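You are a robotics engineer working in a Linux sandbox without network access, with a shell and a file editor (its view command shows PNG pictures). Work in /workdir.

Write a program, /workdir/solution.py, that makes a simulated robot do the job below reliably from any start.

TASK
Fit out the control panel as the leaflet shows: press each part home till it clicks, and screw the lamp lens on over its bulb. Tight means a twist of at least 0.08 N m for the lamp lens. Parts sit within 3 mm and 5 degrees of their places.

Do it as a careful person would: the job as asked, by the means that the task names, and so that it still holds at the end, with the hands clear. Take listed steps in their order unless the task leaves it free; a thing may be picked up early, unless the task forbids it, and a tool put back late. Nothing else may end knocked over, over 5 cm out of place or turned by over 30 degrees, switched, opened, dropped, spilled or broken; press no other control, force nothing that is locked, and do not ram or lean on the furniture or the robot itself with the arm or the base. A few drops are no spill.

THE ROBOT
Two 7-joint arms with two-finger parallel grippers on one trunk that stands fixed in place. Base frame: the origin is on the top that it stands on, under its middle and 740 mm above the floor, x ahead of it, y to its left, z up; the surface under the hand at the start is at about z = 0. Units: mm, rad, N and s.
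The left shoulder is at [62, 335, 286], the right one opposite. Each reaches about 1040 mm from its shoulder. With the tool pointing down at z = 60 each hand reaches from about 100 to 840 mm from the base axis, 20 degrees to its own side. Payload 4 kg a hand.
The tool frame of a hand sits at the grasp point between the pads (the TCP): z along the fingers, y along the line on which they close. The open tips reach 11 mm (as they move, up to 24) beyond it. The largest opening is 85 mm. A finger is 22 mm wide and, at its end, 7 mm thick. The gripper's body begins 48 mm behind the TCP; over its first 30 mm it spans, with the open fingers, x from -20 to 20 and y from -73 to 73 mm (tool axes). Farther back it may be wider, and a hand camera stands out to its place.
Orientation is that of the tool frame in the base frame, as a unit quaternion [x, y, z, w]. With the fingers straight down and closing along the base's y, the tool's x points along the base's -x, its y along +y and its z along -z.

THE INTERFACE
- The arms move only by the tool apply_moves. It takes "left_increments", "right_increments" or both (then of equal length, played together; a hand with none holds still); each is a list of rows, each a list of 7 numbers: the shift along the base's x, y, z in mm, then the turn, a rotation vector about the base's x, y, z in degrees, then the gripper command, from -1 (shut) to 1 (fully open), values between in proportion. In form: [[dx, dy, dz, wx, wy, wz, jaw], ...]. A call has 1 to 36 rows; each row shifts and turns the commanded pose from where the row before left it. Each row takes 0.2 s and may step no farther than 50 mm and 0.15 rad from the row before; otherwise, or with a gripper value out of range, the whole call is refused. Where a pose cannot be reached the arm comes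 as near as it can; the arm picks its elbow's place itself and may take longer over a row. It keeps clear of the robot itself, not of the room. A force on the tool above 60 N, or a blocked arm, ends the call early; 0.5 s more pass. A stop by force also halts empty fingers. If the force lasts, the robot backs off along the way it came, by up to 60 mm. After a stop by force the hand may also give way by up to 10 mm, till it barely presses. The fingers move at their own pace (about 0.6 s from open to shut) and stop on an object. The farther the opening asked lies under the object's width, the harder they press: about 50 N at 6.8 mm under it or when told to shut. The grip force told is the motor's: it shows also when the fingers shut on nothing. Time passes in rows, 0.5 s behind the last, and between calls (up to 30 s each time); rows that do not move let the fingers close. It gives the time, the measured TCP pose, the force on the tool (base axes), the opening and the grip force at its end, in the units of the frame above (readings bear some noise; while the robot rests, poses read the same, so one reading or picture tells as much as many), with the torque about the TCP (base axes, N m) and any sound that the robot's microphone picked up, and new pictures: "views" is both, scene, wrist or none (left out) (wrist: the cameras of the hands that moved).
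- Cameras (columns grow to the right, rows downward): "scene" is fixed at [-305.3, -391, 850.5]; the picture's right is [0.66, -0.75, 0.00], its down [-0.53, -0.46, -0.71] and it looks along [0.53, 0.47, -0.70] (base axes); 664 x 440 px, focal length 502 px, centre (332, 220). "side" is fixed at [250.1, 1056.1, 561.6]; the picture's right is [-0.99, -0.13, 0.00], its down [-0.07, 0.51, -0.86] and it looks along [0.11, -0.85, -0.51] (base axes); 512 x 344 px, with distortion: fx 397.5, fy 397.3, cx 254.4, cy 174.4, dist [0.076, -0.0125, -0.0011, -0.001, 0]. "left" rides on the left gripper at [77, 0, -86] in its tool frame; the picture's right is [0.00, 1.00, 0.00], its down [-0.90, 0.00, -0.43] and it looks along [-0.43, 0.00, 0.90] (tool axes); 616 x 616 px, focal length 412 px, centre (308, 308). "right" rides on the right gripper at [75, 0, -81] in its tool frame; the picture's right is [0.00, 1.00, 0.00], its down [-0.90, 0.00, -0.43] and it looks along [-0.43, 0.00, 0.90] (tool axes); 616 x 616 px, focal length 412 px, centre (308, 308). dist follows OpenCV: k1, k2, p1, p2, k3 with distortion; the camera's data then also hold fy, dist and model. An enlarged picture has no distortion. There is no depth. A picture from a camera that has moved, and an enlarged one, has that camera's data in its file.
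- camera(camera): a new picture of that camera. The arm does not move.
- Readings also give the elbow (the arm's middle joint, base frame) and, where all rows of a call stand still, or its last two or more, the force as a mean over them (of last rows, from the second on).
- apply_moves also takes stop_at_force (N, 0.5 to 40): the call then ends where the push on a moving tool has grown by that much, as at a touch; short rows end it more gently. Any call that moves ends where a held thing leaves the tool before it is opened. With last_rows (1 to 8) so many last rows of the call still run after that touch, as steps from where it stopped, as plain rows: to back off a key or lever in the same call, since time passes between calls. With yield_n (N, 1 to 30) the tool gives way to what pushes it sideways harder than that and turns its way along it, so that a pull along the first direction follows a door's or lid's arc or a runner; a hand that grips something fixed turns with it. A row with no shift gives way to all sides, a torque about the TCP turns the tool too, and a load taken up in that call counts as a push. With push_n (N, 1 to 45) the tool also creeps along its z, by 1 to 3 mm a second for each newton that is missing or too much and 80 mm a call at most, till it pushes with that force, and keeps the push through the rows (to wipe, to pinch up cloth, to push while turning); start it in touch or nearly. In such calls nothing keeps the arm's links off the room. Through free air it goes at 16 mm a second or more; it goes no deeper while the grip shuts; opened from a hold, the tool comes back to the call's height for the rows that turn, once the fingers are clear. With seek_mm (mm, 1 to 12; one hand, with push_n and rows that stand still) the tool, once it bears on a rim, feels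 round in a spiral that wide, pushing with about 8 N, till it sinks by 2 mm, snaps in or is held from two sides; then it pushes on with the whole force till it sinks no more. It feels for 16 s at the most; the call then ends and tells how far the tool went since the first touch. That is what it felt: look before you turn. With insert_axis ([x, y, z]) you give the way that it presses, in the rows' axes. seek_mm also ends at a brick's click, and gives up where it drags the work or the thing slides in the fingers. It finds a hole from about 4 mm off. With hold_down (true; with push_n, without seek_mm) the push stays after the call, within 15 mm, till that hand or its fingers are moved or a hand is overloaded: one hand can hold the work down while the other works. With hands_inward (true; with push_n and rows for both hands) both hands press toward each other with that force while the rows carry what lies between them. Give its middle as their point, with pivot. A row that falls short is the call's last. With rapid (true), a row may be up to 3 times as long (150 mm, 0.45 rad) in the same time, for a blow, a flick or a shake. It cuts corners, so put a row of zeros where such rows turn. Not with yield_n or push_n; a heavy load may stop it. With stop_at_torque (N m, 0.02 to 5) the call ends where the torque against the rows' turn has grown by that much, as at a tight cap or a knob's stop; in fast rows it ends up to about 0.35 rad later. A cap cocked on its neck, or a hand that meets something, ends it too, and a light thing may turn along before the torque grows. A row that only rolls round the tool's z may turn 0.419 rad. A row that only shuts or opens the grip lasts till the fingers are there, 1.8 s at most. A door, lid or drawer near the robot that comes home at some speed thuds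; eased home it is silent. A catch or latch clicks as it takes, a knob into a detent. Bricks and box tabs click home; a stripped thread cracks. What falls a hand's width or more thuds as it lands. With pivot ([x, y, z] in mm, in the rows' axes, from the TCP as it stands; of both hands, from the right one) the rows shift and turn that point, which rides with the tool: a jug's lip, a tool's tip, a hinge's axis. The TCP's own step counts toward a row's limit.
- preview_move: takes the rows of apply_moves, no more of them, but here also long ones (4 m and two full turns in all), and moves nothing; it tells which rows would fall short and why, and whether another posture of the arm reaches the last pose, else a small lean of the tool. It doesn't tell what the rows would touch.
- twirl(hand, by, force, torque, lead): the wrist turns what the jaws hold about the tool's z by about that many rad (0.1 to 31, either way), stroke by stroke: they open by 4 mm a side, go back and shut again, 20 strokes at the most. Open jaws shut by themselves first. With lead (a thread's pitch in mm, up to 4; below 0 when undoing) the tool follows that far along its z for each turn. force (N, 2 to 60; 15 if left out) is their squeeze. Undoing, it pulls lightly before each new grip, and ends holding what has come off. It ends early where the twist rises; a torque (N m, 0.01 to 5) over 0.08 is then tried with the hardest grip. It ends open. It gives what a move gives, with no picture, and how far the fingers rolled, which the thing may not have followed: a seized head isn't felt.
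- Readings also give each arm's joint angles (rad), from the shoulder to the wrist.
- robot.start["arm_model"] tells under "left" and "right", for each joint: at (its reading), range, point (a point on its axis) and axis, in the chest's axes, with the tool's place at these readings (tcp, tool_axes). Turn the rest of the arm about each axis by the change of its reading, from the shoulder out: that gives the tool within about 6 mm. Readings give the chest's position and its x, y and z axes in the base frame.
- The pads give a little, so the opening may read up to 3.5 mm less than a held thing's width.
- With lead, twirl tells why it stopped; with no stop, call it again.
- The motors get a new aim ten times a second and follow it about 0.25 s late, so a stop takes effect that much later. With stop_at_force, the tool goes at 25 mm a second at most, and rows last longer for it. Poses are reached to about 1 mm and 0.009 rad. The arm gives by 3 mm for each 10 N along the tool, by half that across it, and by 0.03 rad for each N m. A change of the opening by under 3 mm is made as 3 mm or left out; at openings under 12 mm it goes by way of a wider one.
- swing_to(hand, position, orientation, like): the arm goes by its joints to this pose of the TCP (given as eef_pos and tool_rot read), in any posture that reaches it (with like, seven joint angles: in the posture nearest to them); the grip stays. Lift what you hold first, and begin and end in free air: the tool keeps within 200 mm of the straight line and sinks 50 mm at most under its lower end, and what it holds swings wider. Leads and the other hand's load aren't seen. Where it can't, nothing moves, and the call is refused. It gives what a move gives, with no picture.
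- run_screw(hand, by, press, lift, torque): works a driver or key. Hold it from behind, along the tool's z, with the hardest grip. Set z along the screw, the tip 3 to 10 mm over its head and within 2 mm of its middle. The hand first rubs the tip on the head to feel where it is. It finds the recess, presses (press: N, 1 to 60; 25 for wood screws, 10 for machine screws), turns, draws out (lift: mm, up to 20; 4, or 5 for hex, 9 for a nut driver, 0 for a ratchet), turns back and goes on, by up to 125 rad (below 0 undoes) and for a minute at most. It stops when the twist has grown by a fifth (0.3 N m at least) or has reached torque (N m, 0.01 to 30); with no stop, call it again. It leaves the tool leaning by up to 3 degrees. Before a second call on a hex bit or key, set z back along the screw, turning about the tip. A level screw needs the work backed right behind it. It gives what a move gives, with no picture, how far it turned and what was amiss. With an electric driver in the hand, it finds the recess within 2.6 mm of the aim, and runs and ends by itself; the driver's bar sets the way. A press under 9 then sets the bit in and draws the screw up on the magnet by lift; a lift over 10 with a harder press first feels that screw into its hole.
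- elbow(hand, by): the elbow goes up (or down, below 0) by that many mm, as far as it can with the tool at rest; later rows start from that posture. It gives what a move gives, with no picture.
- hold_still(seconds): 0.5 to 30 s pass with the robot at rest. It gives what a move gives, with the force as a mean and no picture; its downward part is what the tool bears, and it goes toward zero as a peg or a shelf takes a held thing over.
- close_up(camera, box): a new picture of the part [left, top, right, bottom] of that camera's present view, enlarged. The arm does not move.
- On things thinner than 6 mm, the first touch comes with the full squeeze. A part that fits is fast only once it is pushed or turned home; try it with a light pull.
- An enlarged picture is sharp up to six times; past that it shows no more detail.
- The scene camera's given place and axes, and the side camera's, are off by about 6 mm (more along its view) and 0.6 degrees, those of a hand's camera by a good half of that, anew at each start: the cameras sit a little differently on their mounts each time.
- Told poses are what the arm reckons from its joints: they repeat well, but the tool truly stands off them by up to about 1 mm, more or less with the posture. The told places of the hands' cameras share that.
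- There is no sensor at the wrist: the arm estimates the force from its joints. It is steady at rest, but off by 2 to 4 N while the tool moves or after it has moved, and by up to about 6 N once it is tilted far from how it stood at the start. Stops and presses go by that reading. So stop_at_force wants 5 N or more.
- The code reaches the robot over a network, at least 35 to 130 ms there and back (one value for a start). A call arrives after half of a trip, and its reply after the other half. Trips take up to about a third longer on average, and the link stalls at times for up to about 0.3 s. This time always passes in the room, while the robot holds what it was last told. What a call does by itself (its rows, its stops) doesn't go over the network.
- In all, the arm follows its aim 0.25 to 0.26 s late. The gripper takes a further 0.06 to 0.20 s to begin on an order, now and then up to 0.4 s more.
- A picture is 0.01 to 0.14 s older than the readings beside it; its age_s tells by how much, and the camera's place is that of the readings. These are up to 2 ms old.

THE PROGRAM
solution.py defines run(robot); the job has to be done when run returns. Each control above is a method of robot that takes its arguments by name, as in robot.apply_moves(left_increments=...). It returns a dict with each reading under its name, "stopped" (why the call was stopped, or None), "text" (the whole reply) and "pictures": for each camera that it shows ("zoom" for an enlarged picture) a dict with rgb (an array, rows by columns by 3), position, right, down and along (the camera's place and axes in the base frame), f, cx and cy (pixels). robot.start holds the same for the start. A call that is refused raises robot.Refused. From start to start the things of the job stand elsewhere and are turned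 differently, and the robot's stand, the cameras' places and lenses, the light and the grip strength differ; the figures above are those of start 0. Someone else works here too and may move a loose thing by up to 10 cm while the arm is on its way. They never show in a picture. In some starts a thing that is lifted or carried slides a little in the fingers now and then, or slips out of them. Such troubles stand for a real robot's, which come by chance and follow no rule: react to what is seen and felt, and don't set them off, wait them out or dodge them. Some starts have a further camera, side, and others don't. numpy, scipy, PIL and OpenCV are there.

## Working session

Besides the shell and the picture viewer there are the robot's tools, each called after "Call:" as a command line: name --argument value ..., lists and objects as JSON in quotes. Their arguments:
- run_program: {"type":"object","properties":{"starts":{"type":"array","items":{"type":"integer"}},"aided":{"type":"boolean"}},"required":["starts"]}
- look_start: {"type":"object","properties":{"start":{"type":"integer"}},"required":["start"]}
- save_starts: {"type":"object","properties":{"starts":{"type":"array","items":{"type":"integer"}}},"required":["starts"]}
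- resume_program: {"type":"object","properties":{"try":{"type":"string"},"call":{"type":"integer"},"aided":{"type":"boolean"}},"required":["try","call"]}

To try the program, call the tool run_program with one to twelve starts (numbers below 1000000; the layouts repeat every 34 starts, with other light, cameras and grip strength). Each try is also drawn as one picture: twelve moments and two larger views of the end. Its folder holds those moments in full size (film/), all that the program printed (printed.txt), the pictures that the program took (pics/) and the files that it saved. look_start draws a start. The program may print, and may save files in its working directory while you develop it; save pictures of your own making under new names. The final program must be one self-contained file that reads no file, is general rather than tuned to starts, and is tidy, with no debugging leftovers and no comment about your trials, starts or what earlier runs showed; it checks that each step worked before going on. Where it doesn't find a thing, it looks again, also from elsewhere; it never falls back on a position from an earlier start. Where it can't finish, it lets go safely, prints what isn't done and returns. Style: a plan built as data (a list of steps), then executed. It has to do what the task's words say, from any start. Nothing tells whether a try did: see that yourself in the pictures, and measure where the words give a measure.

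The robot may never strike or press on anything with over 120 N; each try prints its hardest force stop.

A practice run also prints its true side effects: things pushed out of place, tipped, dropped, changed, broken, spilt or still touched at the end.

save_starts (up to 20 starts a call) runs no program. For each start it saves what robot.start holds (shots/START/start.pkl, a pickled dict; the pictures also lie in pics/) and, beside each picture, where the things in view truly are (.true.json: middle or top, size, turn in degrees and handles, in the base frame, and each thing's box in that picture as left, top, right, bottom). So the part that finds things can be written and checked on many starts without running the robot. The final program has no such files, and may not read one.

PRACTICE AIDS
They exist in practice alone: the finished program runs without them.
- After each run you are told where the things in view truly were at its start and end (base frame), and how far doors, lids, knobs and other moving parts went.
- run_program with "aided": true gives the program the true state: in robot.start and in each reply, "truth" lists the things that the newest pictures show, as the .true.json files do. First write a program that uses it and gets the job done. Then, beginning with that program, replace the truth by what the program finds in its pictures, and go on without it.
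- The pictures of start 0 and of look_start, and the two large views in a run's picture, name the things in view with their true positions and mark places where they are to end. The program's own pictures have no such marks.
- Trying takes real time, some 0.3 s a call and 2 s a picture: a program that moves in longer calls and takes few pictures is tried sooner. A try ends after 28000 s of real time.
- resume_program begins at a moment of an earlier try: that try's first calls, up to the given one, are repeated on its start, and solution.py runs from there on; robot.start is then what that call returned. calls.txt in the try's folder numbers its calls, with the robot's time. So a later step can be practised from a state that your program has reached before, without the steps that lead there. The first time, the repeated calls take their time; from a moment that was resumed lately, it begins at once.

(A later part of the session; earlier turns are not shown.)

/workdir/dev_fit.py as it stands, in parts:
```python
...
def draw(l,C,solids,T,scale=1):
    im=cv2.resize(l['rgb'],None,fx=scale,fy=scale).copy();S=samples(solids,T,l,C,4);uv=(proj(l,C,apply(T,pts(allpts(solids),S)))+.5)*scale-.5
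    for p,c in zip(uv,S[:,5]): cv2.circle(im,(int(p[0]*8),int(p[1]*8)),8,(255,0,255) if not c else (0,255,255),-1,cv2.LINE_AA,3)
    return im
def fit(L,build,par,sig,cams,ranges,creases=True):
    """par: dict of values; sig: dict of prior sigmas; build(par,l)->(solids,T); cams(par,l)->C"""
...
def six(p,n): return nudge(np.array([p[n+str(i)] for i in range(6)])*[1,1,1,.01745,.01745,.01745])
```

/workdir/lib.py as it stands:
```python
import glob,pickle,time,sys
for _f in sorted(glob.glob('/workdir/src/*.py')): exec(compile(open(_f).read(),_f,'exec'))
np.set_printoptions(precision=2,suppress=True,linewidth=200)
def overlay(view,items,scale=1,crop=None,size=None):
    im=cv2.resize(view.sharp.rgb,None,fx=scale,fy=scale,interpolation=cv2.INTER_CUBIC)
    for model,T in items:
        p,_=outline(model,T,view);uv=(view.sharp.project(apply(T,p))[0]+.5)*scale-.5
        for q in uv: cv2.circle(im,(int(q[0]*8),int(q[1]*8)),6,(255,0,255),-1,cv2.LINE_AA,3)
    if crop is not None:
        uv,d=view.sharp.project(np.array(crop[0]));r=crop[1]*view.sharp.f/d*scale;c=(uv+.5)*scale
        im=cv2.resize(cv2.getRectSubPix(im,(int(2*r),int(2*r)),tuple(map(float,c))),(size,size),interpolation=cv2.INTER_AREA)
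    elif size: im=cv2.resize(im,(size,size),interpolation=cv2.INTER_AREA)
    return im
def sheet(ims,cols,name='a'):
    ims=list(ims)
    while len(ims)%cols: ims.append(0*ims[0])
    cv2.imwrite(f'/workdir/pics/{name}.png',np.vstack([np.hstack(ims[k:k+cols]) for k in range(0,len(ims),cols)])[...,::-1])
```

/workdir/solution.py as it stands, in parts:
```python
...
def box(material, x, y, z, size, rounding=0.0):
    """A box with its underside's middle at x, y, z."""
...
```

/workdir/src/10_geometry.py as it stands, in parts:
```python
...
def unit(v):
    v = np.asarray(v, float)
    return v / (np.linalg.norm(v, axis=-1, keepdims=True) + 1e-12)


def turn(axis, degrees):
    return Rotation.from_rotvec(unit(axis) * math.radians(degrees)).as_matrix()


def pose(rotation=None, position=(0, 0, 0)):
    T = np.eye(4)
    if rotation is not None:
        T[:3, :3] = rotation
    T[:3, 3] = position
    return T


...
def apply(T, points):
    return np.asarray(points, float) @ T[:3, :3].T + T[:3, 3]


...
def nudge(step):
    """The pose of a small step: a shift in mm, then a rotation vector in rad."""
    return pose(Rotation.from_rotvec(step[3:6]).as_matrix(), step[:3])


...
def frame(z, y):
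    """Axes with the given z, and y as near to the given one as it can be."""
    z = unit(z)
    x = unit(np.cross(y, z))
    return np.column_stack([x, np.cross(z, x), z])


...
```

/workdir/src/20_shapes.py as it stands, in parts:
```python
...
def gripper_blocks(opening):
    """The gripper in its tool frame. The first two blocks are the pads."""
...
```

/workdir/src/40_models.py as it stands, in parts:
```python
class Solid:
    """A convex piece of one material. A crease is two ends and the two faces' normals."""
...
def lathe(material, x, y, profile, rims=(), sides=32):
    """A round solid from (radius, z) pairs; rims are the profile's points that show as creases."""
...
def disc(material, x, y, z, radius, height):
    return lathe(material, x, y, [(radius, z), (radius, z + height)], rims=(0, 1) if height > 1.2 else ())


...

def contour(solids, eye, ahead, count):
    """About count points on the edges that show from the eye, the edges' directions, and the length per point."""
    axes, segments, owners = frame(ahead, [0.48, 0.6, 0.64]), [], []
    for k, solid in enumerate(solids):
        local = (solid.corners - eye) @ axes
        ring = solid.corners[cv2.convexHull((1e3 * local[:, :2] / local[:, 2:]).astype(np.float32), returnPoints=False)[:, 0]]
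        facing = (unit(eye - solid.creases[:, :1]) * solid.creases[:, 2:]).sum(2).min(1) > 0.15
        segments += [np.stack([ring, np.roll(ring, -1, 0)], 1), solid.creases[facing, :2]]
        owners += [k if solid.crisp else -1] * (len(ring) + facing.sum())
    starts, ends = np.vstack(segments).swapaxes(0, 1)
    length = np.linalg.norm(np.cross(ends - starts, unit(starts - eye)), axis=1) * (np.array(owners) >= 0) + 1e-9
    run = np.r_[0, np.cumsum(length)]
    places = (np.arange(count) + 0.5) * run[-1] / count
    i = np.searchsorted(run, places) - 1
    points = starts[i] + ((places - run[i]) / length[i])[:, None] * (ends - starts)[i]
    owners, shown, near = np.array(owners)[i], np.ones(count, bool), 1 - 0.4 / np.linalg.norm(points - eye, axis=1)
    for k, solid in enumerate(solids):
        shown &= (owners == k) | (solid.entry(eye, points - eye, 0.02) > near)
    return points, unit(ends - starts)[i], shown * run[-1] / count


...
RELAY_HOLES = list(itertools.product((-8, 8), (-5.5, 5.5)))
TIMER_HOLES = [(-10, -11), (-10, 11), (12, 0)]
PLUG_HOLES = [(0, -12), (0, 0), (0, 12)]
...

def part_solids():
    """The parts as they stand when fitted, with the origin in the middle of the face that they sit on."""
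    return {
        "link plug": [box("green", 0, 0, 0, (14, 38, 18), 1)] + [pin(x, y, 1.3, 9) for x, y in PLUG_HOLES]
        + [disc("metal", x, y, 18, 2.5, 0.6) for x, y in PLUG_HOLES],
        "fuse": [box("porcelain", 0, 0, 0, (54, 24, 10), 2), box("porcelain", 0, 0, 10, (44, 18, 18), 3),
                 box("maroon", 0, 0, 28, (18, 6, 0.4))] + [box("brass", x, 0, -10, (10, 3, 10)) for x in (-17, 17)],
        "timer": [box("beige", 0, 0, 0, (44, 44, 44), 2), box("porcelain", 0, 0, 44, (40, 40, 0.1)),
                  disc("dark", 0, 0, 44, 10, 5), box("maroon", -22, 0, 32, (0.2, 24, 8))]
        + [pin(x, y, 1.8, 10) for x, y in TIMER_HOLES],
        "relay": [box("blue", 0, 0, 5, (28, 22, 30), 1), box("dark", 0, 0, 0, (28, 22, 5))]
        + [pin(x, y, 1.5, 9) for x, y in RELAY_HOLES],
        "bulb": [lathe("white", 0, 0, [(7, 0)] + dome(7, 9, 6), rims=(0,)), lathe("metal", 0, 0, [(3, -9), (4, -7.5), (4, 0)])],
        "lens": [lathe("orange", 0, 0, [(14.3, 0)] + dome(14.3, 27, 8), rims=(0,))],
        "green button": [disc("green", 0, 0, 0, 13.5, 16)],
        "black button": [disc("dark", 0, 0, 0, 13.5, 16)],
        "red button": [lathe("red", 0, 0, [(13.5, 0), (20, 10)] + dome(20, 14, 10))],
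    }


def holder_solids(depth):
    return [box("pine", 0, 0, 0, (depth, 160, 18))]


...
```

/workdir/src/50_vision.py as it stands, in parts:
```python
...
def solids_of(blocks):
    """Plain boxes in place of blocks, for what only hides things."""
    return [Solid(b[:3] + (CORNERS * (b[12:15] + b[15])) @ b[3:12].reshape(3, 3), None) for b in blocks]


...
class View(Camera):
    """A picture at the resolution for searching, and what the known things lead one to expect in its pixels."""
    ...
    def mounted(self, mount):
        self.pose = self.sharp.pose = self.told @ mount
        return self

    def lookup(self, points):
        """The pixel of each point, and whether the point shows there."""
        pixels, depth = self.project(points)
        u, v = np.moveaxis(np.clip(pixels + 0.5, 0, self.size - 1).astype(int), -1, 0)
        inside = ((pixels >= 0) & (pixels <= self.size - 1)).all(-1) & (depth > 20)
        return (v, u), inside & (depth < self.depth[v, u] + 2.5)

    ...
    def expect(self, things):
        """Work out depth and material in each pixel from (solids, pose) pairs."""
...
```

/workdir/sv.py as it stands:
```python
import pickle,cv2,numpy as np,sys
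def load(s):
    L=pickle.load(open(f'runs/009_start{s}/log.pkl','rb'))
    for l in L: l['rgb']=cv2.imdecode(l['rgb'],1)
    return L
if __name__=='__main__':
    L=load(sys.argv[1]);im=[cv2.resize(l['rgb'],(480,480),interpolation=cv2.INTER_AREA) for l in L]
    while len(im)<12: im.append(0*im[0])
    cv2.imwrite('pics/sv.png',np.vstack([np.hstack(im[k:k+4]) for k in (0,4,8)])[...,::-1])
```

View /workdir/pics/a.png

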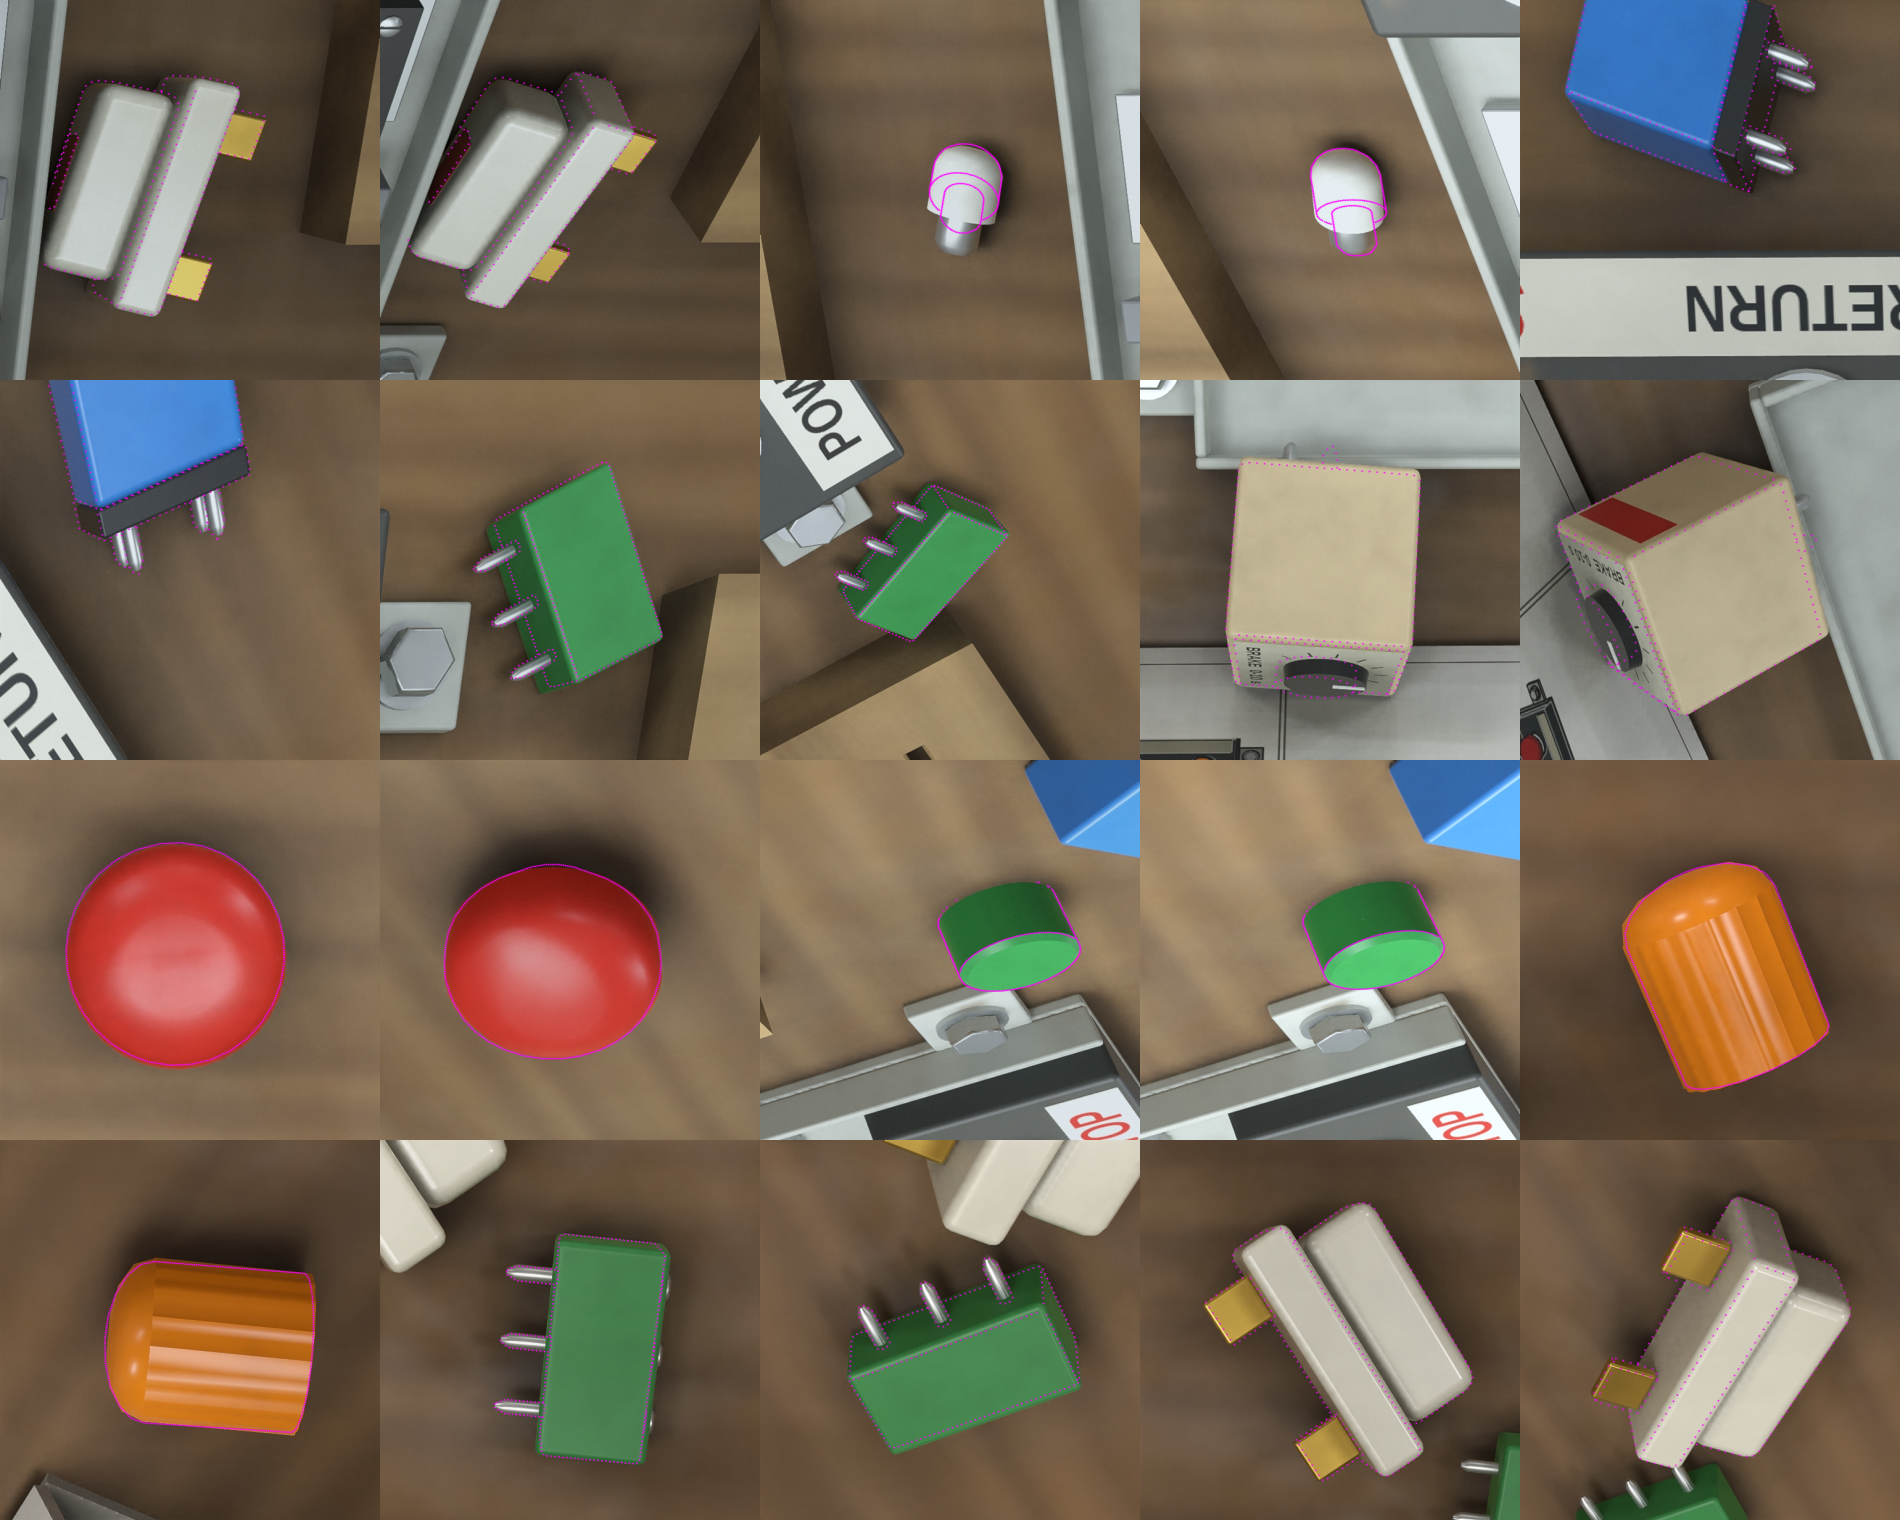

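```bash
cd /workdir && cat > t_dim1.py <<'E'
exec(open('dev_fit.py').read())
import sys
L=pickle.load(open('calib0.pkl','rb'));D=pickle.load(open('dim0.pkl','rb'))
def dome(r,z,h,flat=0): return [(flat+(r-flat)*math.cos(a),z+h*math.sin(a)) for a in np.radians([0,18,36,54,72,88])]
def pin(x,y,r,l,t): return lathe('m',x,y,[(.3*r,-l),(r,t-l),(r,0)],sides=12)
def flat(b): return Solid(b.corners,'m')
B={
'fuse':(dict(L=54,W=24,H=10,l=44,w=18,h=18,wl=18,ww=6,bl=10,bt=3,bh=10,bx=17,r1=2,r2=3),lambda g:[box('p',0,0,0,(g.L,g.W,g.H),g.r1),flat(box('p',0,0,g.H,(g.l,g.w,g.h),g.r2)),flat(box('m',0,0,g.H+g.h,(g.wl,g.ww,.2)))]+[box('b',s*g.bx,0,-g.bh,(g.bl,g.bt,g.bh)) for s in(-1,1)]),
'link plug':(dict(W=14,L=38,H=18,r=1,pr=1.3,pl=9,pt=2,py=12),lambda g:[box('g',0,0,0,(g.W,g.L,g.H),g.r)]+[pin(0,s*g.py,g.pr,g.pl,g.pt) for s in(-1,0,1)]),
'relay':(dict(L=28,W=22,H=30,l=28,w=22,h=5,r=1,pr=1.5,pl=9,pt=2,px=8,py=5.5),lambda g:[box('b',0,0,g.h,(g.L,g.W,g.H),g.r),box('d',0,0,0,(g.l,g.w,g.h))]+[pin(s*g.px,t*g.py,g.pr,g.pl,g.pt) for s in(-1,1) for t in(-1,1)]),
'timer':(dict(L=44,W=44,H=44,r=2,d=40,kr=10,kh=5,kx=2,lz=32,lh=8,lw=26,pl=10),lambda g:[box('b',0,0,0,(g.L,g.W,g.H),g.r),flat(box('d',0,0,g.H,(g.d,g.d,.1))),disc('k',g.kx,0,g.H,g.kr,g.kh),flat(box('l',-g.L/2,0,g.lz,(.2,g.lw,g.lh)))]+[pin(x,y,1.8,g.pl,2) for x,y in((-10,-11),(-10,11),(12,0))]),
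'bulb':(dict(r=7,h=9,r2=5,h2=13,r3=2.5,h3=15,br=4,bl=9,bt=2,br2=2.5),lambda g:[lathe('w',0,0,[(g.r,0),(g.r,g.h),(g.r2,g.h2),(g.r3,g.h3),(.1,15)],rims=(0,)),lathe('m',0,0,[(g.br2,-g.bl),(g.br,g.bt-g.bl),(g.br,0)])]),
'lens':(dict(r=14.3,h=27,r2=12,h2=32,r3=6,h3=34.5,H=35),lambda g:[lathe('o',0,0,[(g.r,0),(g.r,g.h),(g.r2,g.h2),(g.r3,g.h3),(.1,g.H)],rims=(0,))]),
'green button':(dict(r=13.5,h=15,r2=12.5,H=16),lambda g:[lathe('o',0,0,[(g.r,0),(g.r,g.h),(g.r2,g.H)])]),
'red button':(dict(r0=13.5,r1=19,h1=9,r=20,h=14,r2=17,h2=19.5,r3=10,h3=23,H=24),lambda g:[lathe('o',0,0,[(g.r0,0),(g.r1,g.h1),(g.r,g.h),(g.r2,g.h2),(g.r3,g.h3),(.1,g.H)])]),
}
ims=[]
for kind in sys.argv[1:]:
    par,mk=B[kind];par=dict(par);sig={k:1.5 for k in par};LL=[];T0=[]
    for k,I,T in D:
        if k!=kind: continue
        if kind=='timer':
            R=max(range(4),key=lambda q:-(T[:3,:3]@turn(Z,90*q)@X)@unit(L[38]['C'][:3,3]-T[:3,3])*0+(T[:3,:3]@turn(Z,90*q)@X)@L[38]['C'][:3,1]);T=T@pose(turn(Z,90*R))
        if kind=='bulb':
            l=L[4];ray=lambda u,v:l['C'][:3,:3]@[(u*616/380-l['cx'])/l['f'],(v*616/380-l['cy'])/l['f'],1]
            on=lambda r:l['C'][:3,3]+r*(7.7-l['C'][2,3])/r[2]
            a,b=on(ray(200,216)),on(ray(210,146));T=pose(frame(b-a,Z),a)
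        if 'button' in kind: T=pose(None,[*T[:2,3],.75])
        j=len(T0);T0.append(T)
        for q in range(6): par[f'T{j}_{q}']=0;sig[f'T{j}_{q}']=(3 if q<3 else 8) if 'button' not in kind or q<2 else .05
        for i in I:
            L[i]['j']=j;L[i]['i']=i;LL.append(L[i])
            for q in range(6): par[f'v{i}_{q}']=0;sig[f'v{i}_{q}']=.3 if q<2 else 0
    def build(p,l,cache):
        if 's' not in cache: cache['s']=mk(type('o',(),p))
        return cache['s'],T0[l['j']]@six(p,f"T{l['j']}_")
    cams=lambda p,l:l['C']@six(p,f"v{l['i']}_")
    import io,contextlib
    with contextlib.redirect_stdout(io.StringIO()): p=fit(LL,build,par,sig,cams,[2.5,2.5,2,1.5,1,.7,.5,.4])
    print(kind,{k:round(float(v),1) for k,v in p.items() if k in B[kind][0]},[build(p,l,{})[1][:3,2:].T for l in LL[:1]])
    ims+=[draw(l,cams(p,l),*build(p,l,{})) for l in (LL[0],LL[-1])]
while len(ims)%4: ims.append(0*ims[0])
cv2.imwrite('pics/a.png',np.vstack([np.hstack([cv2.resize(i,(480,480),interpolation=cv2.INTER_AREA) for i in ims[k:k+4]]) for k in range(0,len(ims),4)])[...,::-1])
E
python3 t_dim1.py fuse "link plug" relay timer bulb lens "green button" "red button"
```

```text
fuse {'L': 54.3, 'W': 25.7, 'H': 10.9, 'l': 44.2, 'w': 17.6, 'h': 17.3, 'wl': 18.0, 'ww': 7.3, 'bl': 8.9, 'bt': 2.7, 'bh': 10.5, 'bx': 17.0, 'r1': 3.0, 'r2': 3.5} [array([[ -0.22,  -0.96,  -0.17],
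       [345.83, 373.17,  13.57]])]
link plug {'W': 14.0, 'L': 37.9, 'H': 19.2, 'r': 0.6, 'pr': 0.8, 'pl': 8.7, 'pt': 2.4, 'py': 12.1} [array([[ -0.45,   0.89,   0.02],
       [218.59, 377.8 ,   6.58]])]
relay {'L': 27.9, 'W': 22.1, 'H': 31.0, 'l': 27.4, 'w': 22.1, 'h': 4.9, 'r': 1.4, 'pr': 1.5, 'pl': 8.2, 'pt': 1.8, 'px': 8.0, 'py': 5.3} [array([[ -0.32,  -0.95,   0.  ],
       [173.92, 132.65,  10.83]])]
timer {'L': 44.0, 'W': 43.1, 'H': 45.8, 'r': 1.4, 'd': 39.8, 'kr': 10.6, 'kh': 3.7, 'kx': 2.3, 'lz': 31.7, 'lh': 7.7, 'lw': 26.0, 'pl': 10.0} [array([[  0.86,  -0.06,   0.5 ],
       [443.83,  54.01,  20.33]])]
bulb {'r': 7.1, 'h': 11.0, 'r2': 5.6, 'h2': 14.1, 'r3': 3.0, 'h3': 15.6, 'br': 4.5, 'bl': 9.0, 'bt': 2.1, 'br2': 3.0} [array([[ -0.95,   0.31,  -0.  ],
       [320.44,  -9.53,   7.59]])]
lens {'r': 14.6, 'h': 27.8, 'r2': 13.0, 'h2': 31.8, 'r3': 7.0, 'h3': 34.9, 'H': 35.4} [array([[ -0.92,  -0.39,  -0.  ],
       [511.54, 410.32,  14.05]])]
green button {'r': 13.4, 'h': 15.0, 'r2': 12.0, 'H': 16.5} [array([[  0.  ,   0.  ,   1.  ],
       [209.46, -40.33,   0.75]])]
red button {'r0': 11.9, 'r1': 20.1, 'h1': 9.3, 'r': 20.1, 'h': 17.1, 'r2': 17.1, 'h2': 21.1, 'r3': 10.0, 'h3': 23.0, 'H': 24.0} [array([[  -0.  ,    0.  ,    1.  ],
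       [ 301.89, -312.62,    0.76]])]
```

View /workdir/pics/a.png

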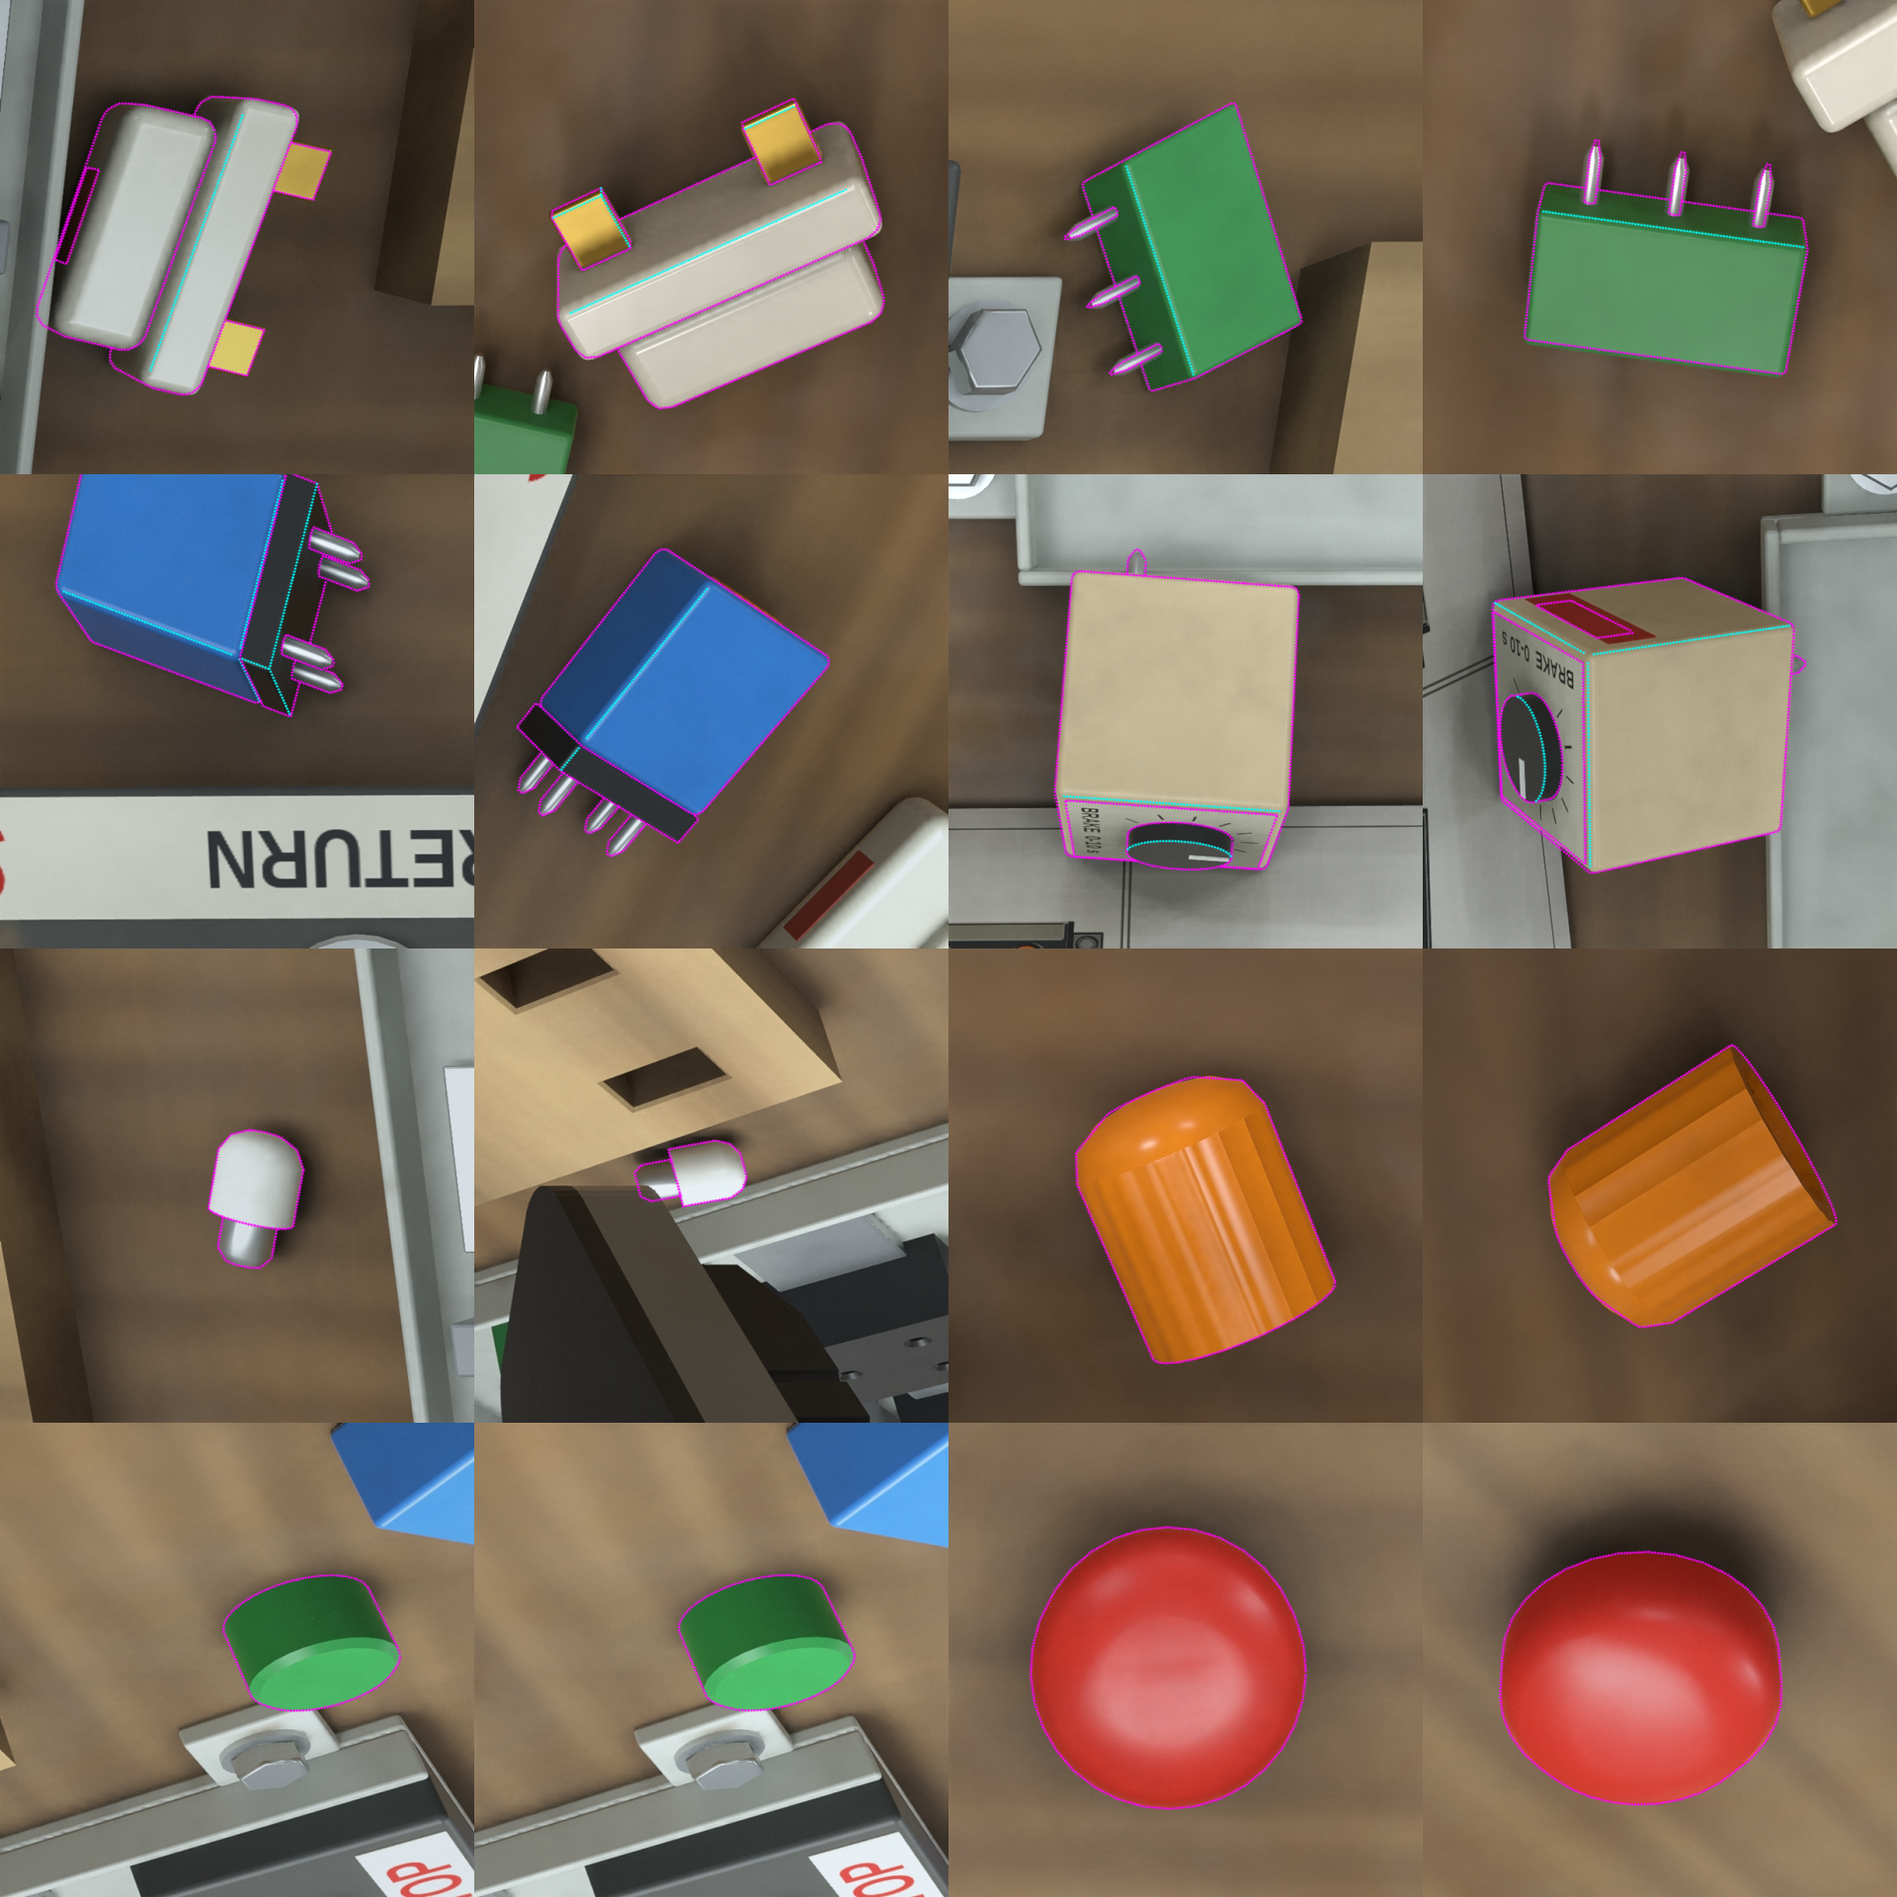

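```bash
cd /workdir && python3 - <<'E'
s=open('/workdir/src/40_models.py').read()
a=s.index('def part_solids');b=s.index('def holder_solids')
s=s[:a]+'''def part_solids():
    """The parts as they stand when fitted, with the origin in the middle of the face that they sit on."""
    button = [(13.5, 0), (13.5, 14.8), (12, 16.2)]
    return {
        "link plug": [box("green", 0, 0, 0, (14, 38, 19), 0.8)] + [pin(x, y, 1.2, 8.8) for x, y in PLUG_HOLES]
        + [disc("metal", x, y, 19, 2.4, 0.4) for x, y in PLUG_HOLES],
        "fuse": [box("porcelain", 0, 0, 0, (54, 24, 11), 2), box("porcelain", 0, 0, 11, (44, 17, 17), 3),
                 box("maroon", 0, 0, 28, (18, 7, 0.2))] + [box("brass", x, 0, -10.5, (9, 2.7, 10.5)) for x in (-17, 17)],
        "timer": [box("beige", 0, 0, 0, (44, 44, 45.5), 1.5), box("dial", 0, 0, 45.5, (40, 40, 0.1)),
                  disc("dark", 2.3, 0, 45.5, 10.6, 4), box("maroon", -22, 0, 30, (0.2, 32, 12))]
        + [pin(x, y, 1.8, 10) for x, y in TIMER_HOLES],
        "relay": [box("blue", 0, 0, 5, (28, 22, 31), 1.3), box("dark", 0, 0, 0, (28, 22, 5))]
        + [pin(x, y, 1.5, 8.2) for x, y in RELAY_HOLES],
        "bulb": [lathe("white", 0, 0, [(7, 0), (7, 10.8), (5.5, 14), (3, 15.4)], rims=(0,)),
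                 lathe("metal", 0, 0, [(3, -9), (4.5, -7), (4.5, 0)])],
        "lens": [lathe("orange", 0, 0, [(14.5, 0), (14.5, 27.8), (13, 31.8), (7, 34.7), (1, 35.2)], rims=(0,))],
        "green button": [lathe("green", 0, 0, button, rims=(1,))],
        "black button": [lathe("dark", 0, 0, button, rims=(1,))],
        "red button": [lathe("red", 0, 0, [(12, 0), (20, 9.3), (20, 17), (17, 21), (10, 23), (1, 24)])],
    }


'''+s[b:]
a=s.index('def dome(');b=s.index('def contour(')
s=s[:a]+s[b:]
open('/workdir/src/40_models.py','w').write(s)
s=open('/workdir/src/35_colours.py').read()
s=s.replace('''    "dark":''','''    "dial": (0.03, 0.09, 0.04, (0.3, 1.3), (0.3, 1.0)),
    "dark":''')
open('/workdir/src/35_colours.py','w').write(s)
E
cat > t_ortho.py <<'E'
exec(open('lib.py').read())
import sv
CAL=pickle.load(open('cal009.pkl','rb'));ims=[]
for s in (0,18):
    L=sv.load(s);T,m=CAL[s];st=[]
    g=np.stack(np.meshgrid(np.arange(760,-760,-2.),np.arange(520,-480,-2.)),-1)[...,::-1];P=apply(T,np.dstack([g,0*g[...,0]]))
    for l in L:
        h=l['hand'];v=View(l,h,480).mounted(nudge(m[:6] if h=='left' else m[6:]));v.robot=[(solids_of(gripper_blocks(l['w'][h])),l['tools'][h])];v.expect([])
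        i,ok=v.lookup(P);st.append(np.where(ok[...,None],v.rgb[i],np.nan))
    im=np.nan_to_num(np.nanmedian(st,0)).astype('u1')
    for y in range(-700,701,100): im[:8,(760-y)//2]=255
    for x in range(-400,501,100): im[(520-x)//2,:8]=255
    ims.append(im)
sheet(ims,2)
E
python3 t_ortho.py 2>/dev/null
```

```text
(no output)
```

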